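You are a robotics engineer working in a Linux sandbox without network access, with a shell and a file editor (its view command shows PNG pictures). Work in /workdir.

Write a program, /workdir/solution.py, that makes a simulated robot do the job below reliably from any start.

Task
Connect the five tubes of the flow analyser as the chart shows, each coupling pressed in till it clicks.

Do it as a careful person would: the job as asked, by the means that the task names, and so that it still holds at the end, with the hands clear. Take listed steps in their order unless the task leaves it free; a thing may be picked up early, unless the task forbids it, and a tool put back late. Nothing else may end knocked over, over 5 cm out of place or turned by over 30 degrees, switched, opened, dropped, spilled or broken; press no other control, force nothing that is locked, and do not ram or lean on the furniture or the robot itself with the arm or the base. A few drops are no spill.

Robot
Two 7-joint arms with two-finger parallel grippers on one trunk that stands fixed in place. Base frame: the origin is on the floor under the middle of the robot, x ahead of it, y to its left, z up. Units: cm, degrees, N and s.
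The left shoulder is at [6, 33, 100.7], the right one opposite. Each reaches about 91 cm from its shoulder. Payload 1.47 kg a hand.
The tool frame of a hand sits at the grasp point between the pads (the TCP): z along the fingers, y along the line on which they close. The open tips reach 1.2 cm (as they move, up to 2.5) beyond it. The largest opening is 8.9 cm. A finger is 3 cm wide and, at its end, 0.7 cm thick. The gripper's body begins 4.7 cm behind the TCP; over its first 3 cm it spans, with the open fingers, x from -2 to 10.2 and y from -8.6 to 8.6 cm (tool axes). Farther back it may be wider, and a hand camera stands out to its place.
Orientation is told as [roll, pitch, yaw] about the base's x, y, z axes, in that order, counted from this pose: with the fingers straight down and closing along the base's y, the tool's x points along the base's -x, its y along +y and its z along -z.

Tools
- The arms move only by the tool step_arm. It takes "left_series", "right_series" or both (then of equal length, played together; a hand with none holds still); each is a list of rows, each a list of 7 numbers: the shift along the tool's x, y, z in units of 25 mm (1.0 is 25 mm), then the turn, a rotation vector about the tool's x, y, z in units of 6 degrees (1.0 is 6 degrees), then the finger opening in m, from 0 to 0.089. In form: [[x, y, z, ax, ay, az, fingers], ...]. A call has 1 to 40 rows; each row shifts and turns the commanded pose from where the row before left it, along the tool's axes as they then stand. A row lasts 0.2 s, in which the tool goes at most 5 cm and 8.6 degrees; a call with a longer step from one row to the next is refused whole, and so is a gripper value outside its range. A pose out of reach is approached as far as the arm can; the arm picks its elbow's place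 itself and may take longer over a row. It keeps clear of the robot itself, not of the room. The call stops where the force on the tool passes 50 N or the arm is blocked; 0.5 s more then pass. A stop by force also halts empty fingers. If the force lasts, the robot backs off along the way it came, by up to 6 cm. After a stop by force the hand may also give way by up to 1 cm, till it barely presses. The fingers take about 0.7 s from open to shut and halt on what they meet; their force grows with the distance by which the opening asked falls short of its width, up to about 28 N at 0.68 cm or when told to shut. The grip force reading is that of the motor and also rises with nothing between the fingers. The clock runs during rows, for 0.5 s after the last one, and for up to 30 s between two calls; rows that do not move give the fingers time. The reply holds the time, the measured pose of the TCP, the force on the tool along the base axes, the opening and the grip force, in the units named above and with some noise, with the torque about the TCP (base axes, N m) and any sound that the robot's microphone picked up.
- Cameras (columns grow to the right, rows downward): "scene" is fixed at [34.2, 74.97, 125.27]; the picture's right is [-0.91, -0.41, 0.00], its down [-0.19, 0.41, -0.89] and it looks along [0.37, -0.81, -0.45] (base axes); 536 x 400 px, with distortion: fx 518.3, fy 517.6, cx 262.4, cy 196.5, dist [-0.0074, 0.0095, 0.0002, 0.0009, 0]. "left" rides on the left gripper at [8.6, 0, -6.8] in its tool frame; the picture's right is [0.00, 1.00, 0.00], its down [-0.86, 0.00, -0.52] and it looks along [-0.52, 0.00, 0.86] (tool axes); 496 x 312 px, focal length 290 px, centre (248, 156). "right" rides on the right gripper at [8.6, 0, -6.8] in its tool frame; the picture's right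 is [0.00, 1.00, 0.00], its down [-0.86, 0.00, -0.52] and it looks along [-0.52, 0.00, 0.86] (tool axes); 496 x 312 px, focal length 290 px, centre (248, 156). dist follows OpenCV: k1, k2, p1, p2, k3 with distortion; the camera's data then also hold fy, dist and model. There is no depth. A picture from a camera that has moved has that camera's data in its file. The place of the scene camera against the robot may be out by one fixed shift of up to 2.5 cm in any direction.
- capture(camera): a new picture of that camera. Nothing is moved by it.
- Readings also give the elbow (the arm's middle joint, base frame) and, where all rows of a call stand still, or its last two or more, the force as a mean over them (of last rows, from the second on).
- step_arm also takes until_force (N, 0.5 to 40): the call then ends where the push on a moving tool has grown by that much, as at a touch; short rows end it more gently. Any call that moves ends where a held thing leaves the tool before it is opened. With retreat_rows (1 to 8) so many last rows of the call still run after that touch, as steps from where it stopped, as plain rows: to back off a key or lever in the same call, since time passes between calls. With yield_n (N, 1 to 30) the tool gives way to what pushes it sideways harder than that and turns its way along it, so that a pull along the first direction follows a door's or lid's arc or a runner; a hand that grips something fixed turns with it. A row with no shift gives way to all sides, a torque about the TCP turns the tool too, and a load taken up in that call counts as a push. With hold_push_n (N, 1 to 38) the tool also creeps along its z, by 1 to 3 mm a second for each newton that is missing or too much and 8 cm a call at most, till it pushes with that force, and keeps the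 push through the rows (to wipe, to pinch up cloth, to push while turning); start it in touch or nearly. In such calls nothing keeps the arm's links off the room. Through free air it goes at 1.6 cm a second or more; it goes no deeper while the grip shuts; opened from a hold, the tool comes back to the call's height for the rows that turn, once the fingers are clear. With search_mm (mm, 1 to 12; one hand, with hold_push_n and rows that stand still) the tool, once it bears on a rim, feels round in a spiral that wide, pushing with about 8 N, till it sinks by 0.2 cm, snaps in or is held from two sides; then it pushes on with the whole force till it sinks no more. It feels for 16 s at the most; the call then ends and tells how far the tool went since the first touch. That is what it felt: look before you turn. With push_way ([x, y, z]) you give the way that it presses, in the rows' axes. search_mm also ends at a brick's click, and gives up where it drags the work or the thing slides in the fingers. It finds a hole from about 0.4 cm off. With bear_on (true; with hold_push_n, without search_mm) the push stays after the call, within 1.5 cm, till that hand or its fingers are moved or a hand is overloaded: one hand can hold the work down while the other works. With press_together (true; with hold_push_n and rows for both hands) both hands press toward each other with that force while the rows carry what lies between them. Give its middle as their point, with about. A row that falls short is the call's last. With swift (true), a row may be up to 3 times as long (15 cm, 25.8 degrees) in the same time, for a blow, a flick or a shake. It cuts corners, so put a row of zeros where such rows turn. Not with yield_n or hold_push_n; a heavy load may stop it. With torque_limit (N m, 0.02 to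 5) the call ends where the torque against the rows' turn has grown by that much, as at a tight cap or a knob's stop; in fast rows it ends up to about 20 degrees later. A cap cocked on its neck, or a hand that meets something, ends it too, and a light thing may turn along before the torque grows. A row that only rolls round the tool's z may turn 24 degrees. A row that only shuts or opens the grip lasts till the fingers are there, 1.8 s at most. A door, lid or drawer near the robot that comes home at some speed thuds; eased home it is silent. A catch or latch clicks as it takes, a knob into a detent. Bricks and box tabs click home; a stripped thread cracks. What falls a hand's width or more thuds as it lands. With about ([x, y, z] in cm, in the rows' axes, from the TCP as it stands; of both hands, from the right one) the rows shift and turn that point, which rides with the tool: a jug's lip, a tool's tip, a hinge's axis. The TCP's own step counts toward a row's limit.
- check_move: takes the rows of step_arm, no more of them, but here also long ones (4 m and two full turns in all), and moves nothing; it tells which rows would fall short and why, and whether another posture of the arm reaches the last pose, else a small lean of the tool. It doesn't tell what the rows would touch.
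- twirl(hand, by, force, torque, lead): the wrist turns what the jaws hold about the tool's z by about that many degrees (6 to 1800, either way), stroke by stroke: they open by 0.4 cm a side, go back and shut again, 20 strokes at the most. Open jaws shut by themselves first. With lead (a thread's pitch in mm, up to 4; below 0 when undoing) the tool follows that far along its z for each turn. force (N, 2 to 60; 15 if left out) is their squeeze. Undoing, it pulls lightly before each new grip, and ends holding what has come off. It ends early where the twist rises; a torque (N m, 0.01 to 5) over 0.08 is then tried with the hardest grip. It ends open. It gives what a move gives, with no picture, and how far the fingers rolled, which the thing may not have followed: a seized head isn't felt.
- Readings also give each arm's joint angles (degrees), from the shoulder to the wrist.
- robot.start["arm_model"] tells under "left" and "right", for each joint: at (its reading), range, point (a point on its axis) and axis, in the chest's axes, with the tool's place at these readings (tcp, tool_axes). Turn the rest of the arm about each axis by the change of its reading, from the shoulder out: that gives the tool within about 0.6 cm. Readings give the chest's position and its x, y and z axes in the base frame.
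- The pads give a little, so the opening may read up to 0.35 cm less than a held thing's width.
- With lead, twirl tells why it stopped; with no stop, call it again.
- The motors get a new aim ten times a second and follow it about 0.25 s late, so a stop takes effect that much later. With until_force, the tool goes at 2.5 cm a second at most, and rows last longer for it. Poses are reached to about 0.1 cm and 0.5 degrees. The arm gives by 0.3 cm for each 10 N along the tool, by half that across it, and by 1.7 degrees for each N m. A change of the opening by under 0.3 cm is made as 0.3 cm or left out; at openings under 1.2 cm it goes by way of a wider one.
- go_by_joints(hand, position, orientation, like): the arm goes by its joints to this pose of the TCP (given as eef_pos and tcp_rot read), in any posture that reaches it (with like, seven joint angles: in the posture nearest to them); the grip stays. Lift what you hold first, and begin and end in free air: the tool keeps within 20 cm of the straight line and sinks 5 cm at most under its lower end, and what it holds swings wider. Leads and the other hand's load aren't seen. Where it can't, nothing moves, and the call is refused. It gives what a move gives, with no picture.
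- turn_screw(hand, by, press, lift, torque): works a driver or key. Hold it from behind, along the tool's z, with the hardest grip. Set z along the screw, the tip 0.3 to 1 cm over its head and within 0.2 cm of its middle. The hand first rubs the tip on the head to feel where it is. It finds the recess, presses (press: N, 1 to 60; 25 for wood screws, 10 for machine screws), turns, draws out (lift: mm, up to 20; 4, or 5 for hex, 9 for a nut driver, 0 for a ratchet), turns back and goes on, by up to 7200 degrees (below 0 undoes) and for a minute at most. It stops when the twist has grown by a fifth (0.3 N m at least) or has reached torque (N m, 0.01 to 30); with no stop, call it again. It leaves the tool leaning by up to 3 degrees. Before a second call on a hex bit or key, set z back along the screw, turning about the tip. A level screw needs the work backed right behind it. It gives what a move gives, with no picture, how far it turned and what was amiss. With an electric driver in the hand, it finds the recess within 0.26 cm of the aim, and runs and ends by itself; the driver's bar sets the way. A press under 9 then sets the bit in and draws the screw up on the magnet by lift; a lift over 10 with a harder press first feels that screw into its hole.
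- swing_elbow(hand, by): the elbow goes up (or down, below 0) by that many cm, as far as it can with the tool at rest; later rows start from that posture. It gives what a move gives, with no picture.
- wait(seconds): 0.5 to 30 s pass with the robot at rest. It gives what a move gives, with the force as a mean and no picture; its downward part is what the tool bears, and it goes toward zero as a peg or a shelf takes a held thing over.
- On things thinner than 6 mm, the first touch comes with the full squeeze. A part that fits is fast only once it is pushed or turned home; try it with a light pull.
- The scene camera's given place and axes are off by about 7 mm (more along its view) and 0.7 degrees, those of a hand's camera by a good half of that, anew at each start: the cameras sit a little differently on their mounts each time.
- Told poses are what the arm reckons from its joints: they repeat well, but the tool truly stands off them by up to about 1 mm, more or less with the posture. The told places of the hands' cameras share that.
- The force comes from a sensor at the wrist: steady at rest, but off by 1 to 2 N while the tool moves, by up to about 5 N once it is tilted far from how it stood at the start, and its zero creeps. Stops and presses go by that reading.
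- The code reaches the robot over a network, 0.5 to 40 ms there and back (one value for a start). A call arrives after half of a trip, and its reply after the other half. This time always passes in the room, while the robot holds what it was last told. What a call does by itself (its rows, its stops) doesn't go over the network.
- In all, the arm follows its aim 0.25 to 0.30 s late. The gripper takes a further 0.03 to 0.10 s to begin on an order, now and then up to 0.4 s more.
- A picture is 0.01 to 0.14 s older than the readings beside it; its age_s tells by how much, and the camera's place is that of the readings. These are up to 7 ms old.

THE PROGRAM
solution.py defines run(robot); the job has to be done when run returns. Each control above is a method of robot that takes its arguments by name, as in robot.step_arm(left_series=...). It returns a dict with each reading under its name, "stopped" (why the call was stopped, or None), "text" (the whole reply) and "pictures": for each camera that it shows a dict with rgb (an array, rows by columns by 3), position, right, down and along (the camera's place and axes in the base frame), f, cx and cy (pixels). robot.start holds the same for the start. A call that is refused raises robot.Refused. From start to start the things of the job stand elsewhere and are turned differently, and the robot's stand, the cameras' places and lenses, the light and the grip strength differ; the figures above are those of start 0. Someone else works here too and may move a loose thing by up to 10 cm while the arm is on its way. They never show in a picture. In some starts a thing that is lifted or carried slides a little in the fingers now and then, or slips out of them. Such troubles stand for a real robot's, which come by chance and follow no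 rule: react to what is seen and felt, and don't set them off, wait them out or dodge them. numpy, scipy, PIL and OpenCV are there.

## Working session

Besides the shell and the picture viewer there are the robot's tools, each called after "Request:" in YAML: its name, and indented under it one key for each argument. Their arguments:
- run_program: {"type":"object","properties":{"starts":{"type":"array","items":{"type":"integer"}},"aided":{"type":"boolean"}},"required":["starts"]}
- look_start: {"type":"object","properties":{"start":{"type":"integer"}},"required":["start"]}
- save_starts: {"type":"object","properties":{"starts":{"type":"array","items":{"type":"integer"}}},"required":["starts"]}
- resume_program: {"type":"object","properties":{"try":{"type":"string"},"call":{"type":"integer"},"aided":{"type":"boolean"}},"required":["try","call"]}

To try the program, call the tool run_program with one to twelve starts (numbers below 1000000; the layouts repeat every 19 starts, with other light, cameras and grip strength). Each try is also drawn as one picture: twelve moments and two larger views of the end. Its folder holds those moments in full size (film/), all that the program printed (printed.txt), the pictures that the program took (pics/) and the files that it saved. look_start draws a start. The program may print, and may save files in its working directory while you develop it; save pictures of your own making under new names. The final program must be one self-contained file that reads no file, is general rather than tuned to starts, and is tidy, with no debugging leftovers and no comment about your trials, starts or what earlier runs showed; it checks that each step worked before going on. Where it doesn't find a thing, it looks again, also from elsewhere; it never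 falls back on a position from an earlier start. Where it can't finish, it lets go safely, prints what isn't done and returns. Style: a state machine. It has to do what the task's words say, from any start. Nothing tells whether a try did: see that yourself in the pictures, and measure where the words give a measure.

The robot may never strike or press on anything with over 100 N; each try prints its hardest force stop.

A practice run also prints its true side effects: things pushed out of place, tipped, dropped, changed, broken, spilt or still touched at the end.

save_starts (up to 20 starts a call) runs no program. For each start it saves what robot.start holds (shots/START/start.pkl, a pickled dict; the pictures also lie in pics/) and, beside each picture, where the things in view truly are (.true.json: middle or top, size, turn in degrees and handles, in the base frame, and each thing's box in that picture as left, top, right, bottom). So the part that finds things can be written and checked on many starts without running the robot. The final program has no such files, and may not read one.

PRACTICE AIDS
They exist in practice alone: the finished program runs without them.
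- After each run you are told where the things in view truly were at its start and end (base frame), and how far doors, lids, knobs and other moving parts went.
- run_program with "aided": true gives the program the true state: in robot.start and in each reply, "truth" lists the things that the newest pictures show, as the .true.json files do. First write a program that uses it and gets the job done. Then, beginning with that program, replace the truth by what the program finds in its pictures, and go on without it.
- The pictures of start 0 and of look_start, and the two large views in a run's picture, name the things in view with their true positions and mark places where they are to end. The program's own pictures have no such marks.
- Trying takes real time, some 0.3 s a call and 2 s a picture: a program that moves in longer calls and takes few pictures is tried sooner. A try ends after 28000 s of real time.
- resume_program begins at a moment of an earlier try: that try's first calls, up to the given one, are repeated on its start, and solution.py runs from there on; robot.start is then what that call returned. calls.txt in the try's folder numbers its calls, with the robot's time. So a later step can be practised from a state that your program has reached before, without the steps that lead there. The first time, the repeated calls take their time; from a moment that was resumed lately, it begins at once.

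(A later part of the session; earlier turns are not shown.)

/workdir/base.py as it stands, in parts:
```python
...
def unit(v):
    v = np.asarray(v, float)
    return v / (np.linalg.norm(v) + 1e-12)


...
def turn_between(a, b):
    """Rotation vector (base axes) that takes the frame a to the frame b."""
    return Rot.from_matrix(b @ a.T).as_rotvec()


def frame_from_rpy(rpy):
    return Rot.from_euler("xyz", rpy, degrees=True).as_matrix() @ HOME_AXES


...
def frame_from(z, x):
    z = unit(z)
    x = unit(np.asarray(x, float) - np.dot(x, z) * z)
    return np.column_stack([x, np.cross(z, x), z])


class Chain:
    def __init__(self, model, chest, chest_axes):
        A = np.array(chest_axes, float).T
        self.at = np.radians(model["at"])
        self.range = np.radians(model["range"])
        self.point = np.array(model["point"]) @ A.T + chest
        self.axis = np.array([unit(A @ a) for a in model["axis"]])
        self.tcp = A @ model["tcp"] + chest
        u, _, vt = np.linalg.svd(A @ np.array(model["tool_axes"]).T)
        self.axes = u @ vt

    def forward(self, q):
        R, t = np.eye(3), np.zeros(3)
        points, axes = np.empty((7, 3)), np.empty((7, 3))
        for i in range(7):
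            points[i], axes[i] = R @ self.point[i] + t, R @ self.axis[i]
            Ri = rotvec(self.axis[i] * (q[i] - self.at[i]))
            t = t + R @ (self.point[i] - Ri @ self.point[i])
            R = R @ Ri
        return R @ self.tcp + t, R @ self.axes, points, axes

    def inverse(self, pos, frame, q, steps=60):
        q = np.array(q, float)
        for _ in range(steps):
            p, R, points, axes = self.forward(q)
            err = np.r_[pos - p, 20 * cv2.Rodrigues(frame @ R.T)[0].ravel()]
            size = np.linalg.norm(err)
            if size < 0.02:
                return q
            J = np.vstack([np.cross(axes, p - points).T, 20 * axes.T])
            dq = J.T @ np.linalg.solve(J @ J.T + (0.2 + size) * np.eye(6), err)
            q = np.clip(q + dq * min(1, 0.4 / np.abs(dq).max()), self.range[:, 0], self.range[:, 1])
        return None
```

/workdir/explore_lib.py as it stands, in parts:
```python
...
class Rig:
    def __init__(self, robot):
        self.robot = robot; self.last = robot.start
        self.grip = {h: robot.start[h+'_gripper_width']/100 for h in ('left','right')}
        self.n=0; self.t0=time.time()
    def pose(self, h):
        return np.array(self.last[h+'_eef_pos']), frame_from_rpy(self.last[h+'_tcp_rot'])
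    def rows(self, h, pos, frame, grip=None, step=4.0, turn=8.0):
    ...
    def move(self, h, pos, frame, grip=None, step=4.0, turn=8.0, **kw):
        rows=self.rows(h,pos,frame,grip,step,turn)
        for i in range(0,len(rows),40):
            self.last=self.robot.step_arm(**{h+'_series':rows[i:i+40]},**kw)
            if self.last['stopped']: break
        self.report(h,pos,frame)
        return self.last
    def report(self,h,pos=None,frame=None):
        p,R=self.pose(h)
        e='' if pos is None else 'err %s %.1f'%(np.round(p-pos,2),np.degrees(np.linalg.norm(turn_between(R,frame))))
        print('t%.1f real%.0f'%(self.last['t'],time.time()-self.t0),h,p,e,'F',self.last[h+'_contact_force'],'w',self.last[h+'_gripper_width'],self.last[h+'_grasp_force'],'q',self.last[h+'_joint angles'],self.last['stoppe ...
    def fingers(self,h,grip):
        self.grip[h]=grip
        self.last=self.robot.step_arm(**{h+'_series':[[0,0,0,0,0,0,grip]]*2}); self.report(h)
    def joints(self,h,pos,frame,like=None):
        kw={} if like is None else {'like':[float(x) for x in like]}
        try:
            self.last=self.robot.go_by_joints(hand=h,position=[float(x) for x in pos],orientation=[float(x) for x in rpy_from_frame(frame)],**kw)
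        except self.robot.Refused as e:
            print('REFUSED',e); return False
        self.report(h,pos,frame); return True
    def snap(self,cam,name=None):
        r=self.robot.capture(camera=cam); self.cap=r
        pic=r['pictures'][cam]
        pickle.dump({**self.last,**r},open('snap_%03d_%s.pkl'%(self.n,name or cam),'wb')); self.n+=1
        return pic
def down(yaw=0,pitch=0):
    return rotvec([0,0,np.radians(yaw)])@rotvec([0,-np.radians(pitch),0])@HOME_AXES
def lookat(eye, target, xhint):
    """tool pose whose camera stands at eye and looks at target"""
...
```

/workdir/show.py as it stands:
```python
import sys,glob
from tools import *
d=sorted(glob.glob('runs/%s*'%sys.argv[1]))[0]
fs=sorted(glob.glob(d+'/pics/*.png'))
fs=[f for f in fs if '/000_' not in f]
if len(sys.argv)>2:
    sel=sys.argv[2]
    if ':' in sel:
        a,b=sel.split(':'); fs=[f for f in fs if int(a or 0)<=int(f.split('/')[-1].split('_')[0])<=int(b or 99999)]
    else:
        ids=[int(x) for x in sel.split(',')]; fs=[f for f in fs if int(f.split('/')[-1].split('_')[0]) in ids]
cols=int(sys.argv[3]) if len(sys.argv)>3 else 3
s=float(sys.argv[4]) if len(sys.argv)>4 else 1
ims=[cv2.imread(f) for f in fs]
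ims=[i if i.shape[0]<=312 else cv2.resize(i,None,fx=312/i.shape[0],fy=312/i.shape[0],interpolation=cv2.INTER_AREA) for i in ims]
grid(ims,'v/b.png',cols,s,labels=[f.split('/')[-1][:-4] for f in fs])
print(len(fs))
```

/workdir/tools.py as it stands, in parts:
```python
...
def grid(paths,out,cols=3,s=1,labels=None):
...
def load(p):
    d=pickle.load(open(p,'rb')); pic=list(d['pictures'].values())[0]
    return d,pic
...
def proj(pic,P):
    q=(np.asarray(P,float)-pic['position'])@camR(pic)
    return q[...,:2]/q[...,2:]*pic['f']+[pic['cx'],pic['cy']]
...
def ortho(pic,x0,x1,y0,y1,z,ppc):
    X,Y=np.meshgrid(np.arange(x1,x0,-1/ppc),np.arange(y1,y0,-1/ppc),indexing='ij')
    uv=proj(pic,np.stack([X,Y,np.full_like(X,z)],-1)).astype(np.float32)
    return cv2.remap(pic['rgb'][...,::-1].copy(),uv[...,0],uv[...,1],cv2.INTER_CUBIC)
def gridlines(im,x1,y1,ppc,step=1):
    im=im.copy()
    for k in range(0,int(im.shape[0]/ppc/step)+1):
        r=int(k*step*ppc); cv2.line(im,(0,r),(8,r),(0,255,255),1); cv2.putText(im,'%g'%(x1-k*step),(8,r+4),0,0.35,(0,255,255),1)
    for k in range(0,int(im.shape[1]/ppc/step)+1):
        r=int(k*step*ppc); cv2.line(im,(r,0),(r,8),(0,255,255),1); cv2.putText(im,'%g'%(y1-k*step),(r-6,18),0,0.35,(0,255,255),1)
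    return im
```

View /workdir/v/a.png

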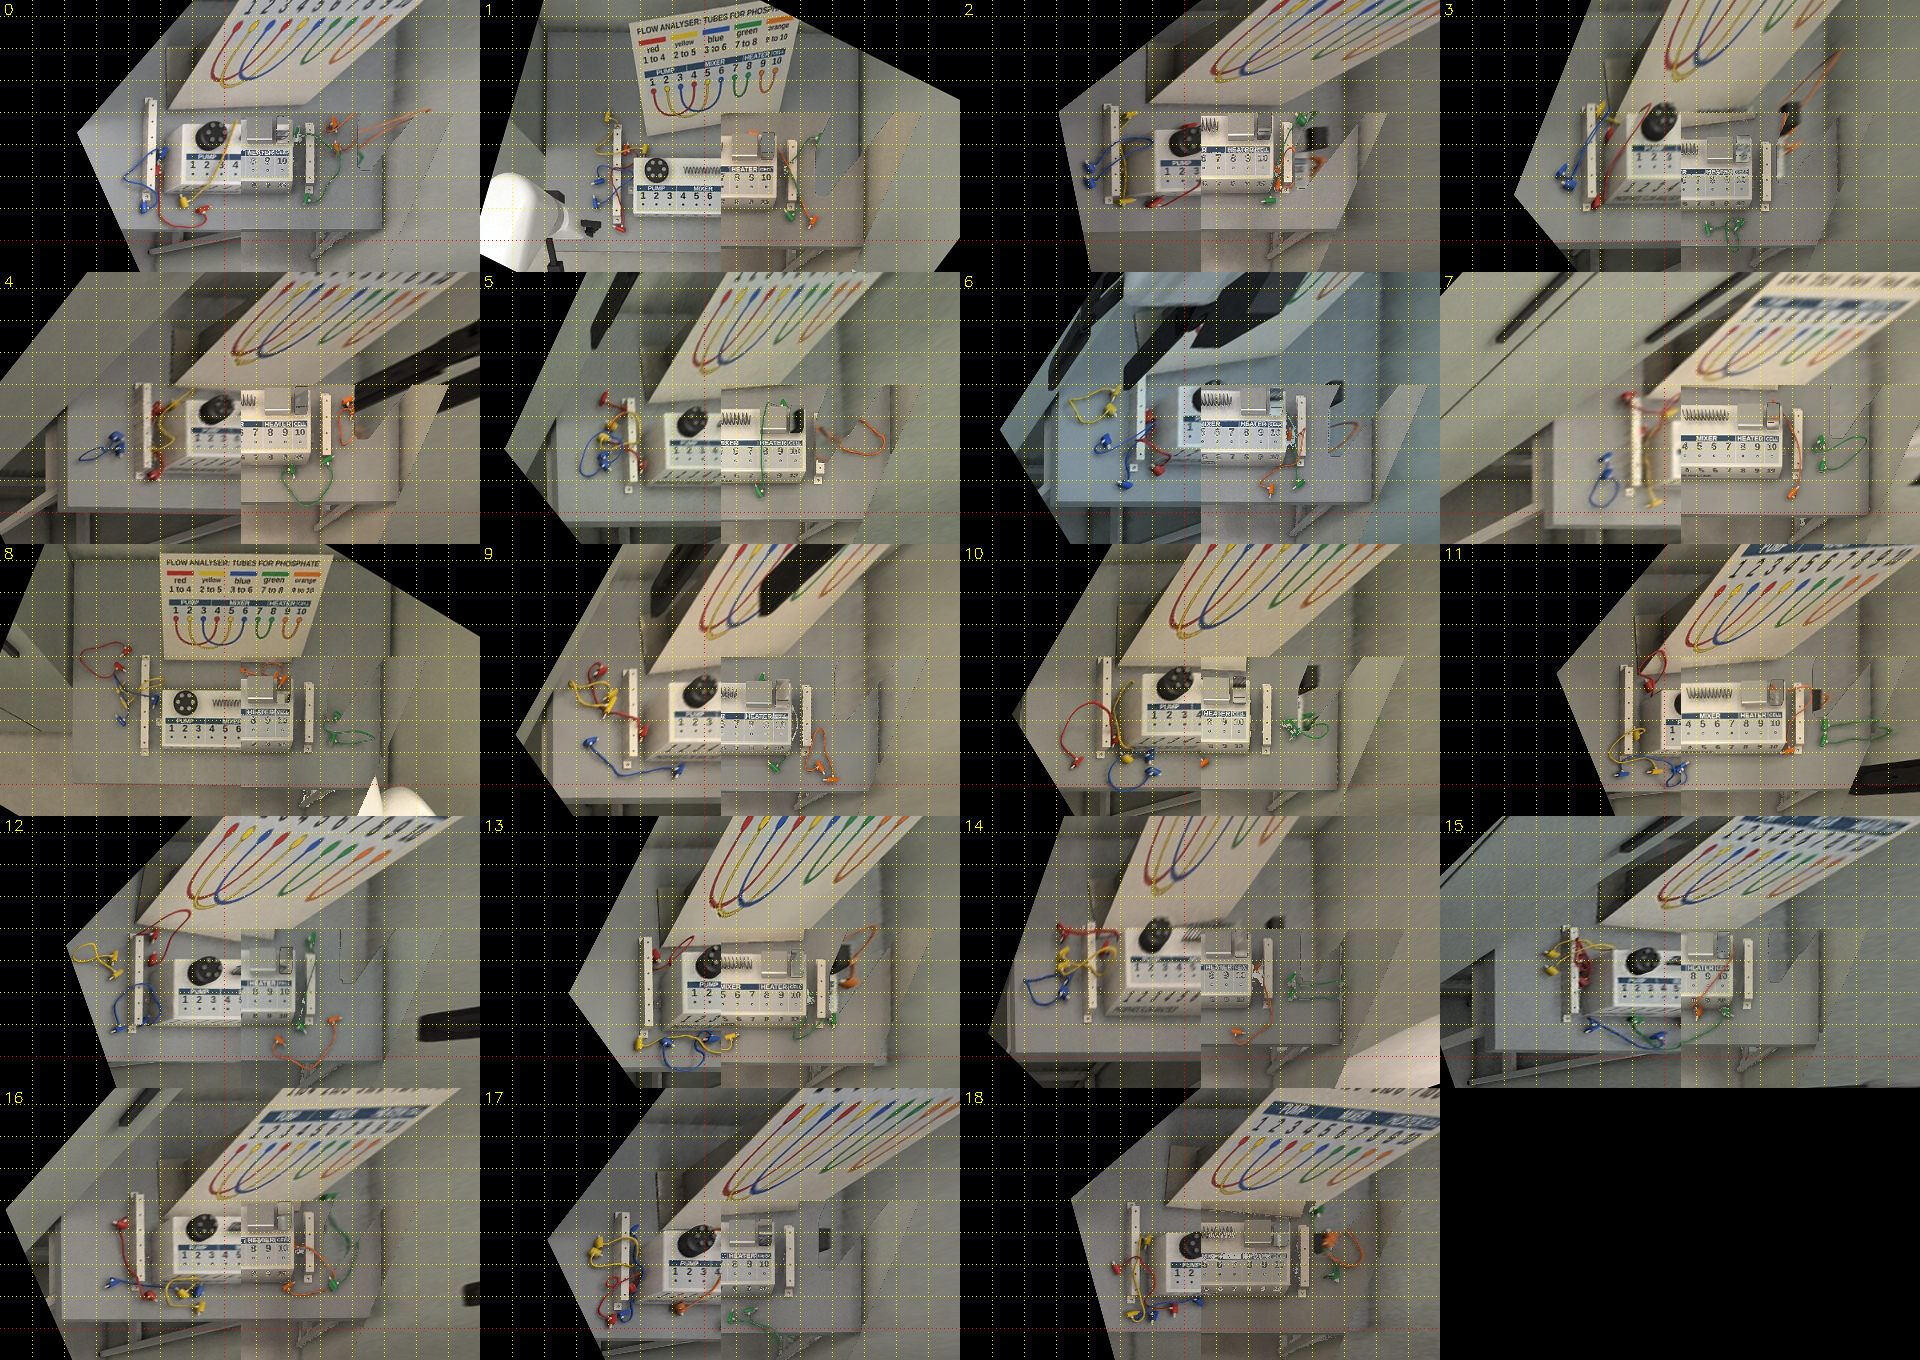

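```bash
cd /workdir && python3 - <<'E'
s=open('base.py').read()
s=s[:s.index('class Chain')]
s+='''class Chain:
    """Kinematics of one arm, for many postures at a time."""

    def __init__(self, model, chest, chest_axes):
        A = np.array(chest_axes, float).T
        self.at = np.radians(model["at"])
        self.low, self.high = np.radians(model["range"]).T
        self.point = np.array(model["point"]) @ A.T + chest
        self.axis = np.array([unit(A @ a) for a in model["axis"]])
        self.skew = np.array([np.cross(np.eye(3), a) for a in self.axis])
        self.tcp = A @ model["tcp"] + chest
        u, _, vt = np.linalg.svd(A @ np.array(model["tool_axes"]).T)
        self.axes = u @ vt
        self.shoulder = self.point[0]

    def forward(self, q):
        n = len(q)
        R, t = np.tile(np.eye(3), (n, 1, 1)), np.zeros((n, 3))
        points, axes = np.empty((n, 7, 3)), np.empty((n, 7, 3))
        sin, cos = np.sin(q - self.at), np.cos(q - self.at)
        for i, K in enumerate(self.skew):
            points[:, i], axes[:, i] = R @ self.point[i] + t, R @ self.axis[i]
            R = R @ (np.eye(3) + sin[:, i, None, None] * K + (1 - cos[:, i, None, None]) * (K @ K))
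            t = points[:, i] - R @ self.point[i]
        return R @ self.tcp + t, R @ self.axes, points, axes

    def inverse(self, pos, frame, q, steps=40):
        """Joint angles near q that reach the poses, with the elbow drawn upward; and which of them do."""
        q = np.array(q, float)
        for k in range(steps + 1):
            p, R, points, axes = self.forward(q)
            spin = Rot.from_matrix(frame @ R.transpose(0, 2, 1)).as_rotvec()
            err = np.hstack([pos - p, 20 * spin])
            size = np.linalg.norm(err, axis=1)
            if k == steps:
                return q, size < 0.15
            Jt = np.concatenate([np.cross(axes, p[:, None] - points), 20 * axes], axis=2)
            J = Jt.transpose(0, 2, 1)
            drift = np.zeros_like(q)
            if k < steps - 3:
                drift[:, 2] = -0.15 * q[:, 2]
            want = err - (J @ drift[..., None])[..., 0]
            damping = (0.1 + size)[:, None, None] * np.eye(6)
            dq = drift + (Jt @ np.linalg.solve(J @ Jt + damping, want[..., None]))[..., 0]
            dq *= np.minimum(1, 0.4 / (np.abs(dq).max(axis=1, keepdims=True) + 1e-9))
            q = np.clip(q + dq, self.low, self.high)

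    def seeds(self, pos, frame):
        """A plain elbow-up posture toward each pose, with the last joint turned to suit it."""
        toward = pos - 25 * frame[:, :, 2] - self.shoulder
        q = np.tile(np.radians([0, 20, 0, 100, 0, 60, 0]), (len(pos), 1))
        q[:, 0] = np.arctan2(toward[:, 1], toward[:, 0]) * self.axis[0, 2]
        _, R, _, axes = self.forward(q)
        swing = np.cross(R[:, :, 2], frame[:, :, 2])
        angle = np.arccos(np.clip((R[:, :, 2] * frame[:, :, 2]).sum(1), -1, 1))
        swing *= (angle / (np.linalg.norm(swing, axis=1) + 1e-9))[:, None]
        x = Rot.from_rotvec(-swing).apply(np.array(frame[:, :, 0]))
        q[:, 6] = np.arctan2((np.cross(R[:, :, 0], x) * axes[:, 6]).sum(1), (R[:, :, 0] * x).sum(1))
        return np.clip(q, self.low, self.high)
'''
open('base.py','w').write(s)
s=open('explore_lib.py').read()
s=s.replace("        self.n=0;","        st=robot.start; self.chain={h:Chain(st['arm_model'][h],np.array(st['chest position']),st['chest axes']) for h in ('left','right')}\n        self.n=0;")
s=s.replace("        kw={} if like is None","""        if like is None:
            c=self.chain[h]; P=np.array([pos],float); F=np.array([frame])
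            q,ok=c.inverse(P,F,c.seeds(P,F)); like=np.degrees(q[0]); print('ik',ok,like.round())
        kw={} if like is None""")
open('explore_lib.py','w').write(s)
E
cat > e3.py <<'E'
def run(robot):
    g=Rig(robot)
    c=np.array([52,12,100.])
    g.joints('left',c,down(180)); print(g.last['text'])
    e,Re=lookat([52,-25,110],c+[0,0,10],[0,0,1])
    g.joints('right',e,Re); g.snap('right')
    g.fingers('left',0.015); g.snap('right')
    g.move('left',c,down(-90)); g.snap('right')
    g.fingers('left',0.04); g.snap('right')
    g.fingers('left',0.089); g.snap('right')
    g.fingers('left',0.0); g.snap('right')
    g.snap('scene')
    # how near may the hands come
    g.move('left',[52,5,106],down(180))
    g.fingers('right',0.04)
    R=frame_from([0.3,1,0],[0,0,1])
    g.joints('right',np.array([52,5,98])-R[:,2]*15,R)
    g.move('right',np.array([52,5,98])-R[:,2]*1,R,step=1); print(g.last['text']); g.snap('scene')
    g.move('right',np.array([52,5,104])-R[:,2]*1,R,step=0.3,until_force=3); print(g.last['text']); g.snap('scene');g.snap('left');g.snap('right')
E
cat base.py explore_lib.py e3.py > solution.py
```

```text
(no output)
```

Request:
run_program:
  starts: [0]

```text
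start 0: the program ran to its end; ended at 28 s after 23 calls; force stops 0; side effects: none; picture: runs/005_start0/film.png
truly, at the start (base frame, cm): red tube middle [59.0, 18.4, 73.6]; red coupling middle [59.3, 9.4, 73.8], turned 20.0 degrees; red coupling middle [71.4, 24.2, 73.8], turned 54.0 degrees; yellow tube middle [73.7, 9.9, 77.7]; yellow coupling middle [62.2, 15.8, 73.9], turned 112.0 degrees; blue tube middle [68.4, 29.1, 74.4]; blue coupling middle [60.4, 27.8, 73.7], turned -86.0 degrees; blue coupling middle [75.6, 23.6, 74.0], turned -162.0 degrees; green tube middle [71.9, -30.4, 74.5]; green coupling middle [62.7, -25.6, 73.8], turned 70.0 degrees; green coupling middle [82.5, -22.6, 73.8], turned 75.0 degrees; orange tube middle [81.9, -37.6, 76.0]; orange coupling middle [78.1, -34.5, 73.7], turned -80.0 degrees; orange coupling middle [84.6, -33.5, 73.7], turned 105.0 degrees
truly, at the end (base frame, cm): red tube middle [59.0, 18.4, 73.6]; red coupling middle [59.3, 9.4, 73.8], turned 20.0 degrees; red coupling middle [71.4, 24.2, 73.8], turned 54.0 degrees; yellow tube middle [73.7, 9.9, 77.7]; yellow coupling middle [62.2, 15.8, 73.9], turned 112.0 degrees; blue tube middle [68.4, 29.1, 74.4]; blue coupling middle [60.4, 27.8, 73.7], turned -86.0 degrees; blue coupling middle [75.6, 23.6, 74.0], turned -162.0 degrees; green tube middle [71.9, -30.4, 74.5]; green coupling middle [62.7, -25.6, 73.8], turned 70.0 degrees; orange tube middle [81.9, -37.6, 76.0]; orange coupling middle [78.1, -34.5, 73.7], turned -80.0 degrees; orange coupling middle [84.6, -33.5, 73.7], turned 105.0 degrees
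 None [] 
t15.8 real15 left [ 52.     5.05 105.96] err [ 0.    0.05 -0.04] 0.1 F [0.0, 0.3, -0.7] w 0.0 22.5 q [27.2, 11.9, 4.6, 87.1, -0.9, 81.0, 32.0] None [] 
t17.1 real16 right [ 43.22 -16.58 107.64]  F [0.1, -0.1, 0.0] w 4.05 0.0 q [55.0, -16.0, -26.8, 113.6, -7.2, 80.7, -149.7] None [] 
ik [ True] [   1.    2.    1.  146.  106.   80. -150.]
solution.py:172: UserWarning: Gimbal lock detected. Setting third angle to zero since it is not possible to uniquely determine all angles.
  g.joints('right',np.array([52,5,98])-R[:,2]*15,R)
t20.1 real18 right [47.7  -9.39 97.95] err [ 0.01 -0.02 -0.05] 0.1 F [0.9, -0.8, 0.3] w 4.05 0.1 q [15.4, 2.5, -13.5, 146.1, 106.2, 80.8, -149.8] None [] 
t23.6 real21 right [51.67  4.04 98.04] err [-0.04 -0.    0.04] 0.2 F [1.0, -1.0, 0.3] w 4.05 0.0 q [25.3, 13.0, -3.1, 131.4, 123.5, 69.0, -150.7] None [] 
t: 23.6
left_eef_pos: [51.97, 5.04, 105.97]
left_tcp_rot: [0.1, 0.1, -179.8]
left_contact_force: [0.0, -0.3, 0.4]
left_torque: [0.05, 0.01, 0.0]
left_gripper_width: 0.0
left_grasp_force: 22.6
left_joint angles: [27.3, 11.8, 4.6, 87.1, -0.9, 81.0, 32.1]
left_elbow: [15.7, 27.5, 128.3]
right_eef_pos: [51.67, 4.04, 98.04]
right_tcp_rot: [54.6, 90.0, -51.9]
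right_contact_force: [1.0, -1.0, 0.3]
right_torque: [-0.01, -0.05, 0.13]
right_gripper_width: 4.05
right_grasp_force: 0.0
right_joint angles: [25.3, 13.0, -3.1, 131.4, 123.5, 69.0, -150.7]
right_elbow: [16.69, -28.19, 128.11]
right joints allow a turn about the tool's z of: [330.0, -20.0]
chest position: [-0.0, -0.0, 100.7]
chest axes: [[1.0, 0.0, 0.0], [0.0, 1.0, 0.0], [0.0, 0.0, 1.0]]
t28.2 real25 right [ 51.66   4.   103.97] err [-0.05 -0.04 -0.03] 0.3 F [1.0, -1.0, 0.2] w 4.05 0.1 q [25.8, 5.0, -2.5, 131.0, 121.5, 63.3, -143.6] None [] 
t: 28.2
left_eef_pos: [51.96, 5.04, 105.98]
left_tcp_rot: [0.1, 0.1, -179.8]
left_contact_force: [-0.1, -0.2, 0.4]
left_torque: [0.04, -0.01, 0.0]
left_gripper_width: 0.0
left_grasp_force: 23.1
left_joint angles: [27.3, 11.8, 4.6, 87.1, -0.9, 81.0, 32.1]
left_elbow: [15.7, 27.5, 128.3]
right_eef_pos: [51.66, 4.0, 103.97]
right_tcp_rot: [21.6, 90.0, -85.4]
right_contact_force: [1.0, -1.0, 0.2]
right_torque: [-0.02, -0.05, 0.14]
right_gripper_width: 4.05
right_grasp_force: 0.1
right_joint angles: [25.8, 5.0, -2.5, 131.0, 121.5, 63.3, -143.6]
right_elbow: [13.09, -29.78, 129.41]
right joints allow a turn about the tool's z of: [320.0, -30.0]
chest position: [-0.0, -0.0, 100.7]
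chest axes: [[1.0, 0.0, 0.0], [0.0, 1.0, 0.0], [0.0, 0.0, 1.0]]
```

```bash
cd /workdir && python3 show.py 005
```

```text
11
```

View /workdir/v/b.png

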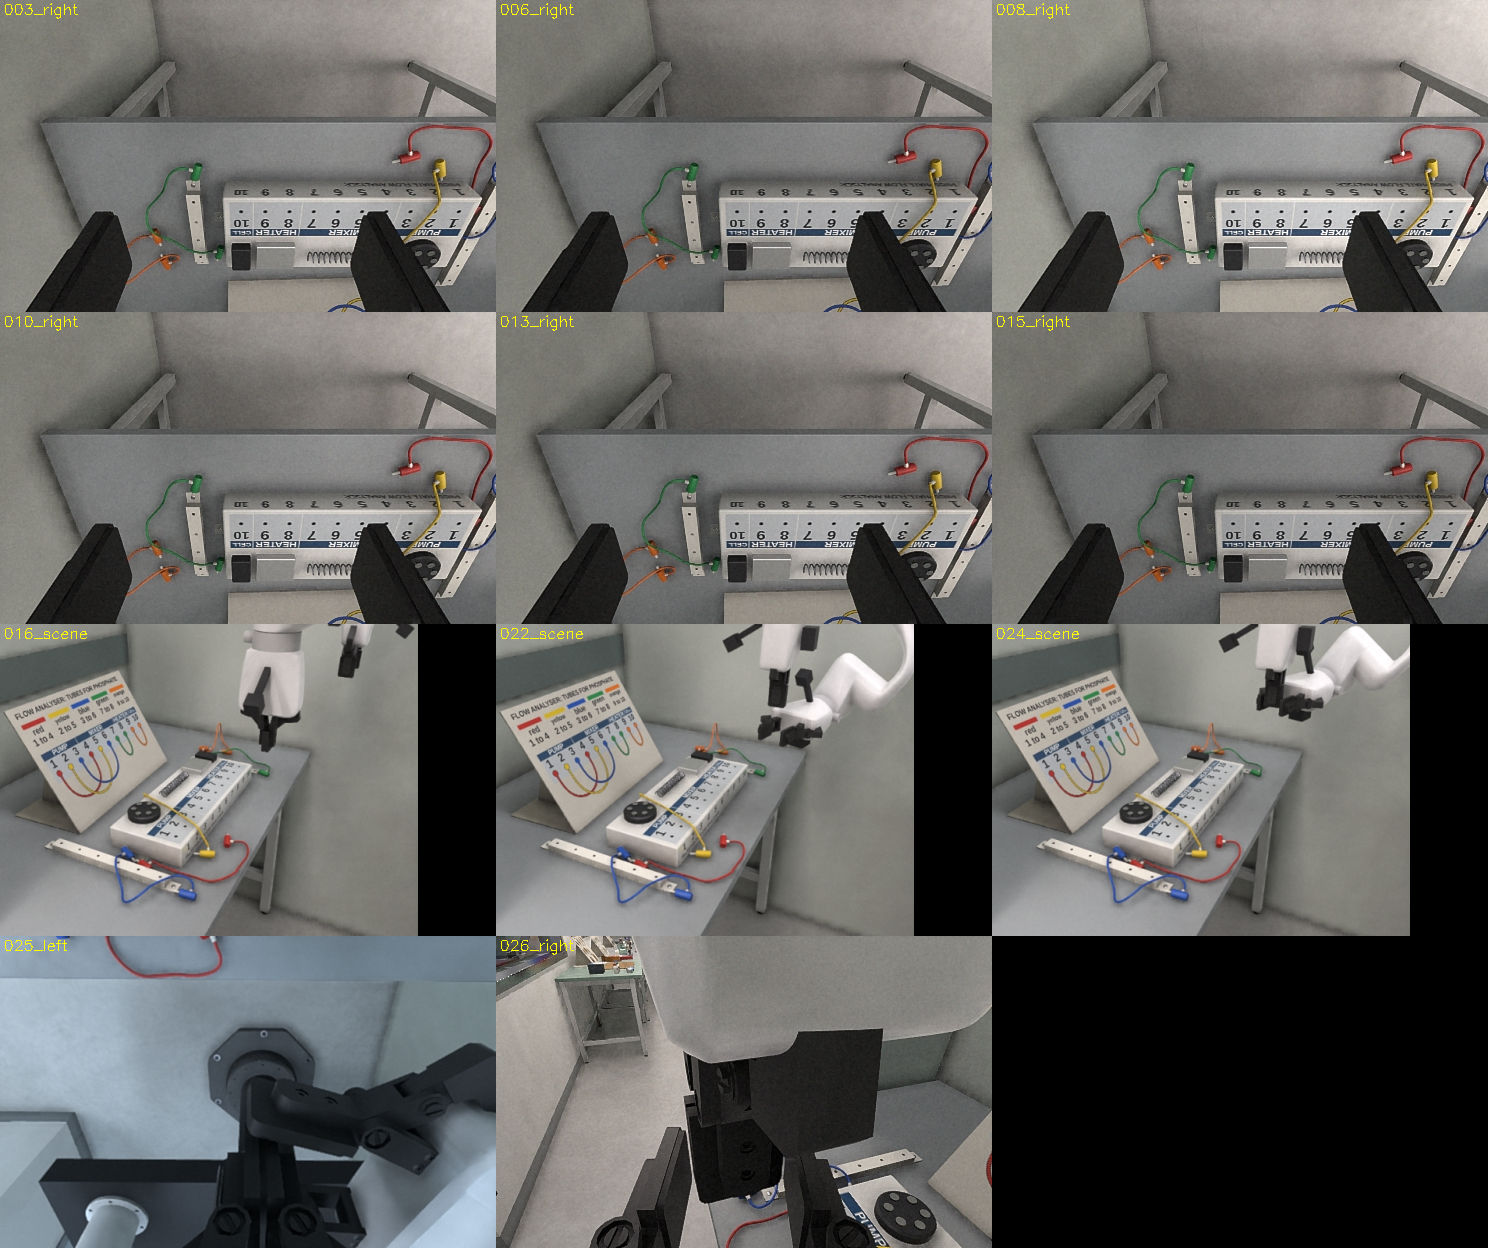

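```bash
cd /workdir && grep -n "REFUSED\|^ik" runs/005*/printed.txt; cat > e3.py <<'E'
def run(robot):
    g=Rig(robot)
    c=np.array([52,18,100.])
    g.joints('left',c,down(180))
    e,Re=lookat([45,-20,110],c+[0,0,8],[0,0,1]); print(e)
    g.joints('right',e,Re)
    g.move('left',c,down(170)); g.snap('right')
    g.fingers('left',0.015); g.snap('right')
    g.move('left',c,down(-100)); g.snap('right')
    g.fingers('left',0.04); g.snap('right')
    g.fingers('left',0.089); g.snap('right')
    g.fingers('left',0.0); g.snap('right')
E
cat base.py explore_lib.py e3.py > solution.py
```

```text
1:ik [ True] [ 25.   6.  -0. 105.   0.  70.  25.]
22:ik [ True] [ -10.   27.    2.  122.  100.  120. -145.]
23:REFUSED it found no way there; nothing moved
31:ik [ True] [   1.    2.    1.  146.  106.   80. -150.]
```

Request:
run_program:
  starts: [0]

```text
start 0: the program ran to its end; ended at 13 s after 14 calls; force stops 0; side effects: none; picture: runs/006_start0/film.png
truly, at the start (base frame, cm): red tube middle [59.0, 18.4, 73.6]; red coupling middle [59.3, 9.4, 73.8], turned 20.0 degrees; red coupling middle [71.4, 24.2, 73.8], turned 54.0 degrees; yellow tube middle [73.7, 9.9, 77.7]; yellow coupling middle [62.2, 15.8, 73.9], turned 112.0 degrees; blue tube middle [68.4, 29.1, 74.4]; blue coupling middle [60.4, 27.8, 73.7], turned -86.0 degrees; blue coupling middle [75.6, 23.6, 74.0], turned -162.0 degrees; green tube middle [71.9, -30.4, 74.5]; green coupling middle [62.7, -25.6, 73.8], turned 70.0 degrees; green coupling middle [82.5, -22.6, 73.8], turned 75.0 degrees; orange tube middle [81.9, -37.6, 76.0]; orange coupling middle [78.1, -34.5, 73.7], turned -80.0 degrees; orange coupling middle [84.6, -33.5, 73.7], turned 105.0 degrees
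truly, at the end (base frame, cm): red tube middle [59.0, 18.4, 73.6]; red coupling middle [59.3, 9.4, 73.8], turned 20.0 degrees; red coupling middle [71.4, 24.2, 73.8], turned 54.0 degrees; yellow tube middle [73.7, 9.9, 77.7]; yellow coupling middle [62.2, 15.8, 73.9], turned 112.0 degrees; blue tube middle [68.4, 29.1, 74.4]; blue coupling middle [60.4, 27.8, 73.7], turned -86.0 degrees; blue coupling middle [75.6, 23.6, 74.0], turned -162.0 degrees; green tube middle [71.9, -30.4, 74.5]; green coupling middle [62.7, -25.6, 73.8], turned 70.0 degrees; green coupling middle [82.5, -22.6, 73.8], turned 75.0 degrees; orange tube middle [81.9, -37.6, 76.0]; orange coupling middle [78.1, -34.5, 73.7], turned -80.0 degrees; orange coupling middle [84.6, -33.5, 73.7], turned 105.0 degrees
ik [ True] [ 18.   2.  -0. 110.   0.  69.  18.]
t3.8 real2 left [ 52.02  18.06 100.02] err [0.02 0.06 0.02] 0.2 F [-0.3, -0.2, 0.0] w 8.87 0.0 q [30.6, 1.6, -12.7, 109.5, 0.2, 68.9, 17.9] None [] 
[ 46.82146918 -10.11202443 105.62847977]
ik [ True] [  -3.   13.    1.  142.  110.  112. -154.]
REFUSED it found no way there; nothing moved
t4.8 real3 left [51.93 17.96 99.98] err [-0.07 -0.04 -0.02] 0.4 F [0.1, 0.3, 0.3] w 8.87 0.1 q [30.3, 1.6, -12.5, 109.6, 0.7, 69.0, 7.7] None [] 
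t6.3 real5 left [51.98 17.93 99.94]  F [-0.1, 0.2, 0.2] w 1.48 0.1 q [30.3, 1.6, -12.4, 109.7, 0.7, 68.7, 7.4] None [] 
t9.3 real9 left [ 51.98  18.02 100.08] err [-0.02  0.02  0.08] 0.2 F [0.4, 0.4, 0.4] w 1.48 0.0 q [29.9, 1.5, -11.9, 109.7, 0.2, 68.8, 98.1] None [] 
t10.5 real11 left [ 51.97  18.03 100.08]  F [0.2, 0.3, 0.3] w 3.96 0.0 q [29.9, 1.5, -11.9, 109.7, 0.2, 68.8, 98.1] None [] 
t11.8 real12 left [ 51.97  18.03 100.08]  F [0.4, 0.4, 0.4] w 8.87 0.1 q [29.9, 1.5, -11.9, 109.7, 0.2, 68.8, 98.1] None [] 
t13.4 real15 left [ 51.97  18.03 100.08]  F [0.2, 0.3, 0.4] w 0.0 22.7 q [29.9, 1.5, -11.9, 109.7, 0.2, 68.8, 98.1] None []
```

```bash
cd /workdir && python3 - <<'E'
s=open('explore_lib.py').read()
s=s.replace("    def snap(self","""    def path(self,h,P,F,grip=None,**kw):
        p,R=self.pose(h); rows=[]
        if grip is not None: self.grip[h]=grip
        for a,B in zip(P,F):
            rows.append([float(x) for x in [*(R.T@(a-p)/2.5),*(np.degrees(R.T@turn_between(R,B))/6),min(0.089,self.grip[h])]]); p,R=a,B
        for i in range(0,len(rows),40):
            self.last=self.robot.step_arm(**{h+'_series':rows[i:i+40]},**kw)
            if self.last['stopped']: break
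        self.report(h,P[-1],F[-1])
    def swing(self,h,pos,frame,grip=None):
        c=self.chain[h]; P=np.array([pos],float); F=np.array([frame])
        q,ok=c.inverse(P,F,c.seeds(P,F)); print('ik',ok,np.degrees(q[0]).round())
        q0=np.radians(self.last[h+'_joint angles']); p0,R0=self.pose(h)
        n=2
        while True:
            s=np.linspace(0,1,n+1)[:,None]
            Pp,Ff,_,_=c.forward(q0+s*(q[0]-q0))
            Pp=p0+s*(P-p0)
            Ff[0]=R0; Ff[-1]=frame
            if np.linalg.norm(np.diff(Pp,axis=0),axis=1).max()<4 and max(np.linalg.norm(turn_between(a,b)) for a,b in zip(Ff,Ff[1:]))<np.radians(8): break
            n+=1
        self.path(h,Pp[1:],Ff[1:],grip)
    def snap(self""")
open('explore_lib.py','w').write(s)
E
sed -i 's/g.joints(/g.swing(/' e3.py; cat base.py explore_lib.py e3.py > solution.py
```

```text
(no output)
```

Request:
run_program:
  starts: [0]

```text
start 0: the program ran to its end; ended at 19 s after 14 calls; force stops 0; side effects: none; picture: runs/007_start0/film.png
truly, at the start (base frame, cm): red tube middle [59.0, 18.4, 73.6]; red coupling middle [59.3, 9.4, 73.8], turned 20.0 degrees; red coupling middle [71.4, 24.2, 73.8], turned 54.0 degrees; yellow tube middle [73.7, 9.9, 77.7]; yellow coupling middle [62.2, 15.8, 73.9], turned 112.0 degrees; blue tube middle [68.4, 29.1, 74.4]; blue coupling middle [60.4, 27.8, 73.7], turned -86.0 degrees; blue coupling middle [75.6, 23.6, 74.0], turned -162.0 degrees; green tube middle [71.9, -30.4, 74.5]; green coupling middle [62.7, -25.6, 73.8], turned 70.0 degrees; green coupling middle [82.5, -22.6, 73.8], turned 75.0 degrees; orange tube middle [81.9, -37.6, 76.0]; orange coupling middle [78.1, -34.5, 73.7], turned -80.0 degrees; orange coupling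 middle [84.6, -33.5, 73.7], turned 105.0 degrees
truly, at the end (base frame, cm): red tube middle [59.0, 18.4, 73.6]; red coupling middle [59.3, 9.4, 73.8], turned 20.0 degrees; red coupling middle [71.4, 24.2, 73.8], turned 54.0 degrees; yellow tube middle [73.7, 9.9, 77.7]; yellow coupling middle [62.2, 15.8, 73.9], turned 112.0 degrees; blue tube middle [68.4, 29.1, 74.4]; blue coupling middle [60.4, 27.8, 73.7], turned -86.0 degrees; blue coupling middle [75.6, 23.6, 74.0], turned -162.0 degrees; green tube middle [71.9, -30.4, 74.5]; green coupling middle [62.7, -25.6, 73.8], turned 70.0 degrees; orange tube middle [81.9, -37.6, 76.0]; orange coupling middle [78.1, -34.5, 73.7], turned -80.0 degrees; orange coupling middle [84.6, -33.5, 73.7], turned 105.0 degrees
ik [ True] [ 18.   2.  -0. 110.   0.  69.  18.]
t5.2 real4 left [52.03 18.1  99.93] err [ 0.03  0.1  -0.07] 0.4 F [-0.2, 0.2, 0.3] w 8.87 0.0 q [33.9, 1.8, -16.1, 109.5, 0.3, 68.9, 18.0] None [] 
[ 46.82146918 -10.11202443 105.62847977]
ik [ True] [  -3.   13.    1.  142.  110.  112. -154.]
t9.8 real8 right [ 46.88 -10.14 105.59] err [ 0.06 -0.03 -0.04] 0.1 F [2.1, -0.9, 0.5] w 8.87 0.1 q [28.6, 15.3, -31.0, 142.9, 114.5, 118.6, -151.5] None [] 
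t10.8 real9 left [ 52.02  17.96 100.02] err [ 0.02 -0.04  0.02] 0.3 F [0.0, 0.3, 0.2] w 8.87 0.1 q [33.6, 1.5, -15.8, 109.9, 0.5, 68.5, 7.8] None [] 
t12.3 real11 left [ 52.02  17.97 100.02]  F [0.1, 0.3, 0.1] w 1.48 0.0 q [33.6, 1.5, -15.8, 109.9, 0.5, 68.5, 7.9] None [] 
t15.3 real13 left [ 52.01  17.97 100.09] err [ 0.01 -0.03  0.09] 0.1 F [0.0, 0.0, 0.1] w 1.48 0.1 q [33.0, 1.6, -15.2, 109.5, 0.6, 69.0, 97.6] None [] 
t16.5 real14 left [51.98 17.97 99.97]  F [-0.5, 0.1, -0.3] w 3.96 0.0 q [33.1, 1.7, -15.2, 109.6, 0.6, 68.8, 97.5] None [] 
t17.8 real16 left [ 51.99  17.97 100.08]  F [-0.3, 0.1, 0.0] w 8.87 0.1 q [33.0, 1.6, -15.2, 109.5, 0.6, 69.0, 97.5] None [] 
t19.4 real17 left [ 51.99  17.96 100.07]  F [0.1, -0.1, 0.0] w 0.0 23.4 q [33.0, 1.6, -15.2, 109.5, 0.6, 69.0, 97.6] None []
```

```bash
cd /workdir && cat > toolview.py <<'E'
from tools import *
from base import *
import glob
ims=[]
for f in sorted(glob.glob('runs/007*/snap*.pkl')):
    d,pic=load(f); p=np.array(d['left_eef_pos']); R=frame_from_rpy(d['left_tcp_rot'])
    side=0 if abs(R[:,0]@pic['along'])<0.6 else 1
    ppc=18
    Z,U=np.meshgrid(np.arange(-30,4,1/ppc),np.arange(-13,13,1/ppc),indexing='ij')
    P=p+Z[...,None]*R[:,2]+U[...,None]*R[:,side]
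    uv=proj(pic,P).astype(np.float32)
    im=cv2.remap(pic['rgb'][...,::-1].copy(),uv[...,0],uv[...,1],cv2.INTER_CUBIC)
    for u in range(-12,13,2): im[::4,int((u+13)*ppc)]=(0,255,255) if u else (0,0,255)
    for z in range(-28,4,2): im[int((z+30)*ppc),::4]=(0,255,255) if z%10 else (0,0,255)
    ims.append(im)
grid(ims,'v/a.png',3)
E
python3 toolview.py
```

```text
(no output)
```

View /workdir/v/a.png

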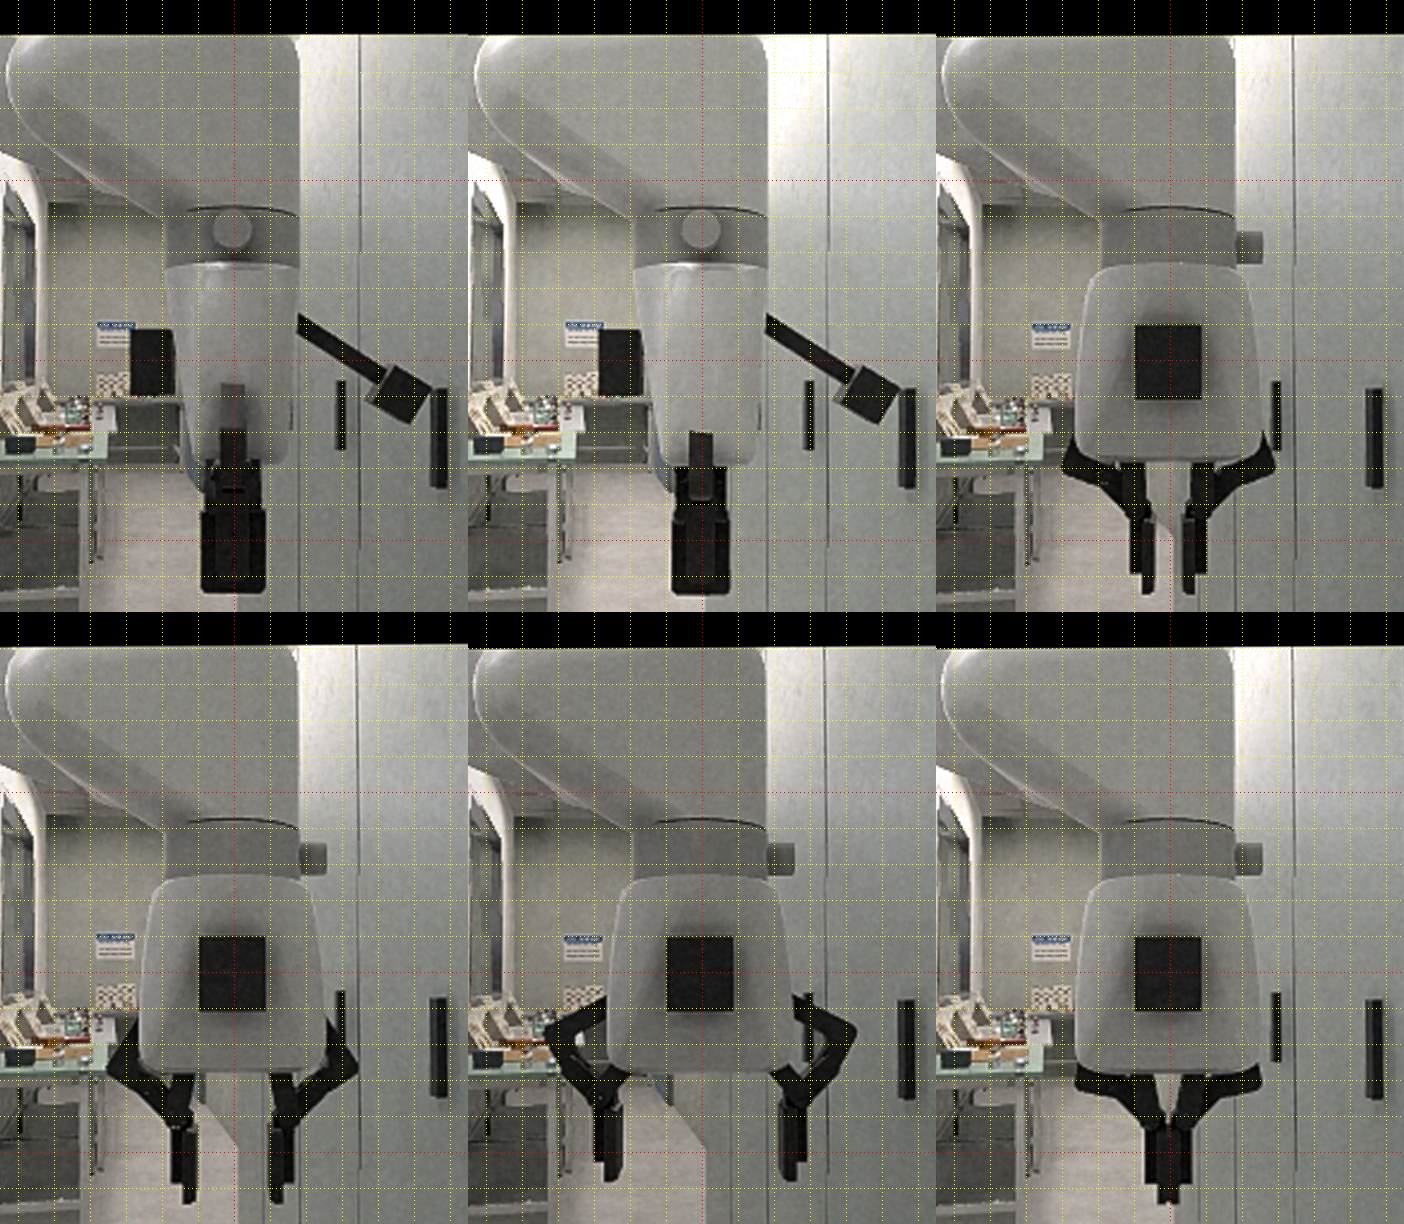

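```bash
cd /workdir
python3 -c "
from tools import *
d,p=load('runs/003_start0/snap_001_left.pkl')
a=gridlines(ortho(p,50,66,4,28,73.3,30),66,28,30,1)
cv2.imwrite('v/a.png',a)
"
```

```text
(no output)
```

View /workdir/v/a.png

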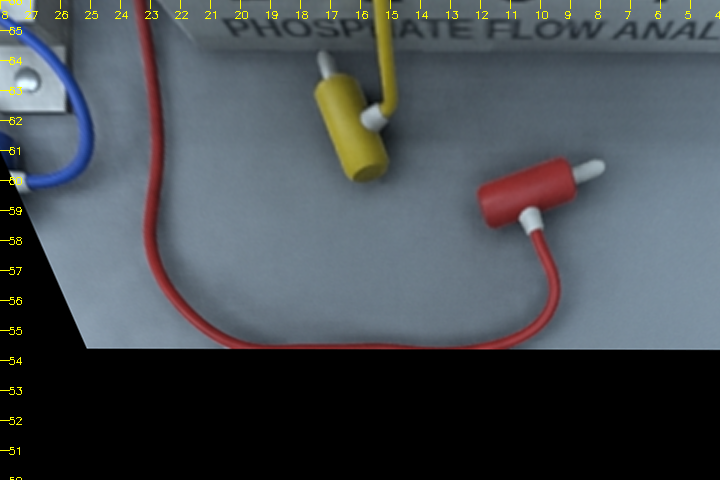

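```bash
cd /workdir && cat > e4.py <<'E'
def run(robot):
    g=Rig(robot)
    R=down(90)
    p=np.array([54.2,13.8,75.6])
    g.swing('left',p+[0,0,22],R,grip=0.025)
    e,Re=lookat([45,-14,100],[58,8,92],[0,0,1])
    g.swing('right',e,Re)
    g.move('left',p+[0,0,3],R)
    g.move('left',p,R,until_force=4); g.snap('left')
    g.fingers('left',0.0); g.snap('left')
    g.move('left',[58,11,100],R,step=2); 
    for i in range(3): g.snap('left'); g.snap('right'); robot.wait(seconds=0.5); print([t for t in g.cap['truth'] if 'red c' in t['name']])
    g.move('left',[58,11,100],down(135),step=2); 
    for i in range(2): g.snap('left'); g.snap('right'); robot.wait(seconds=0.5); print([t for t in g.cap['truth'] if 'red c' in t['name']])
    g.move('left',[58,11,100],down(180),step=2); 
    for i in range(1): g.snap('left'); g.snap('right'); robot.wait(seconds=0.5); print([t for t in g.cap['truth'] if 'red c' in t['name']])
E
cat base.py explore_lib.py e4.py > solution.py
```

```text
(no output)
```

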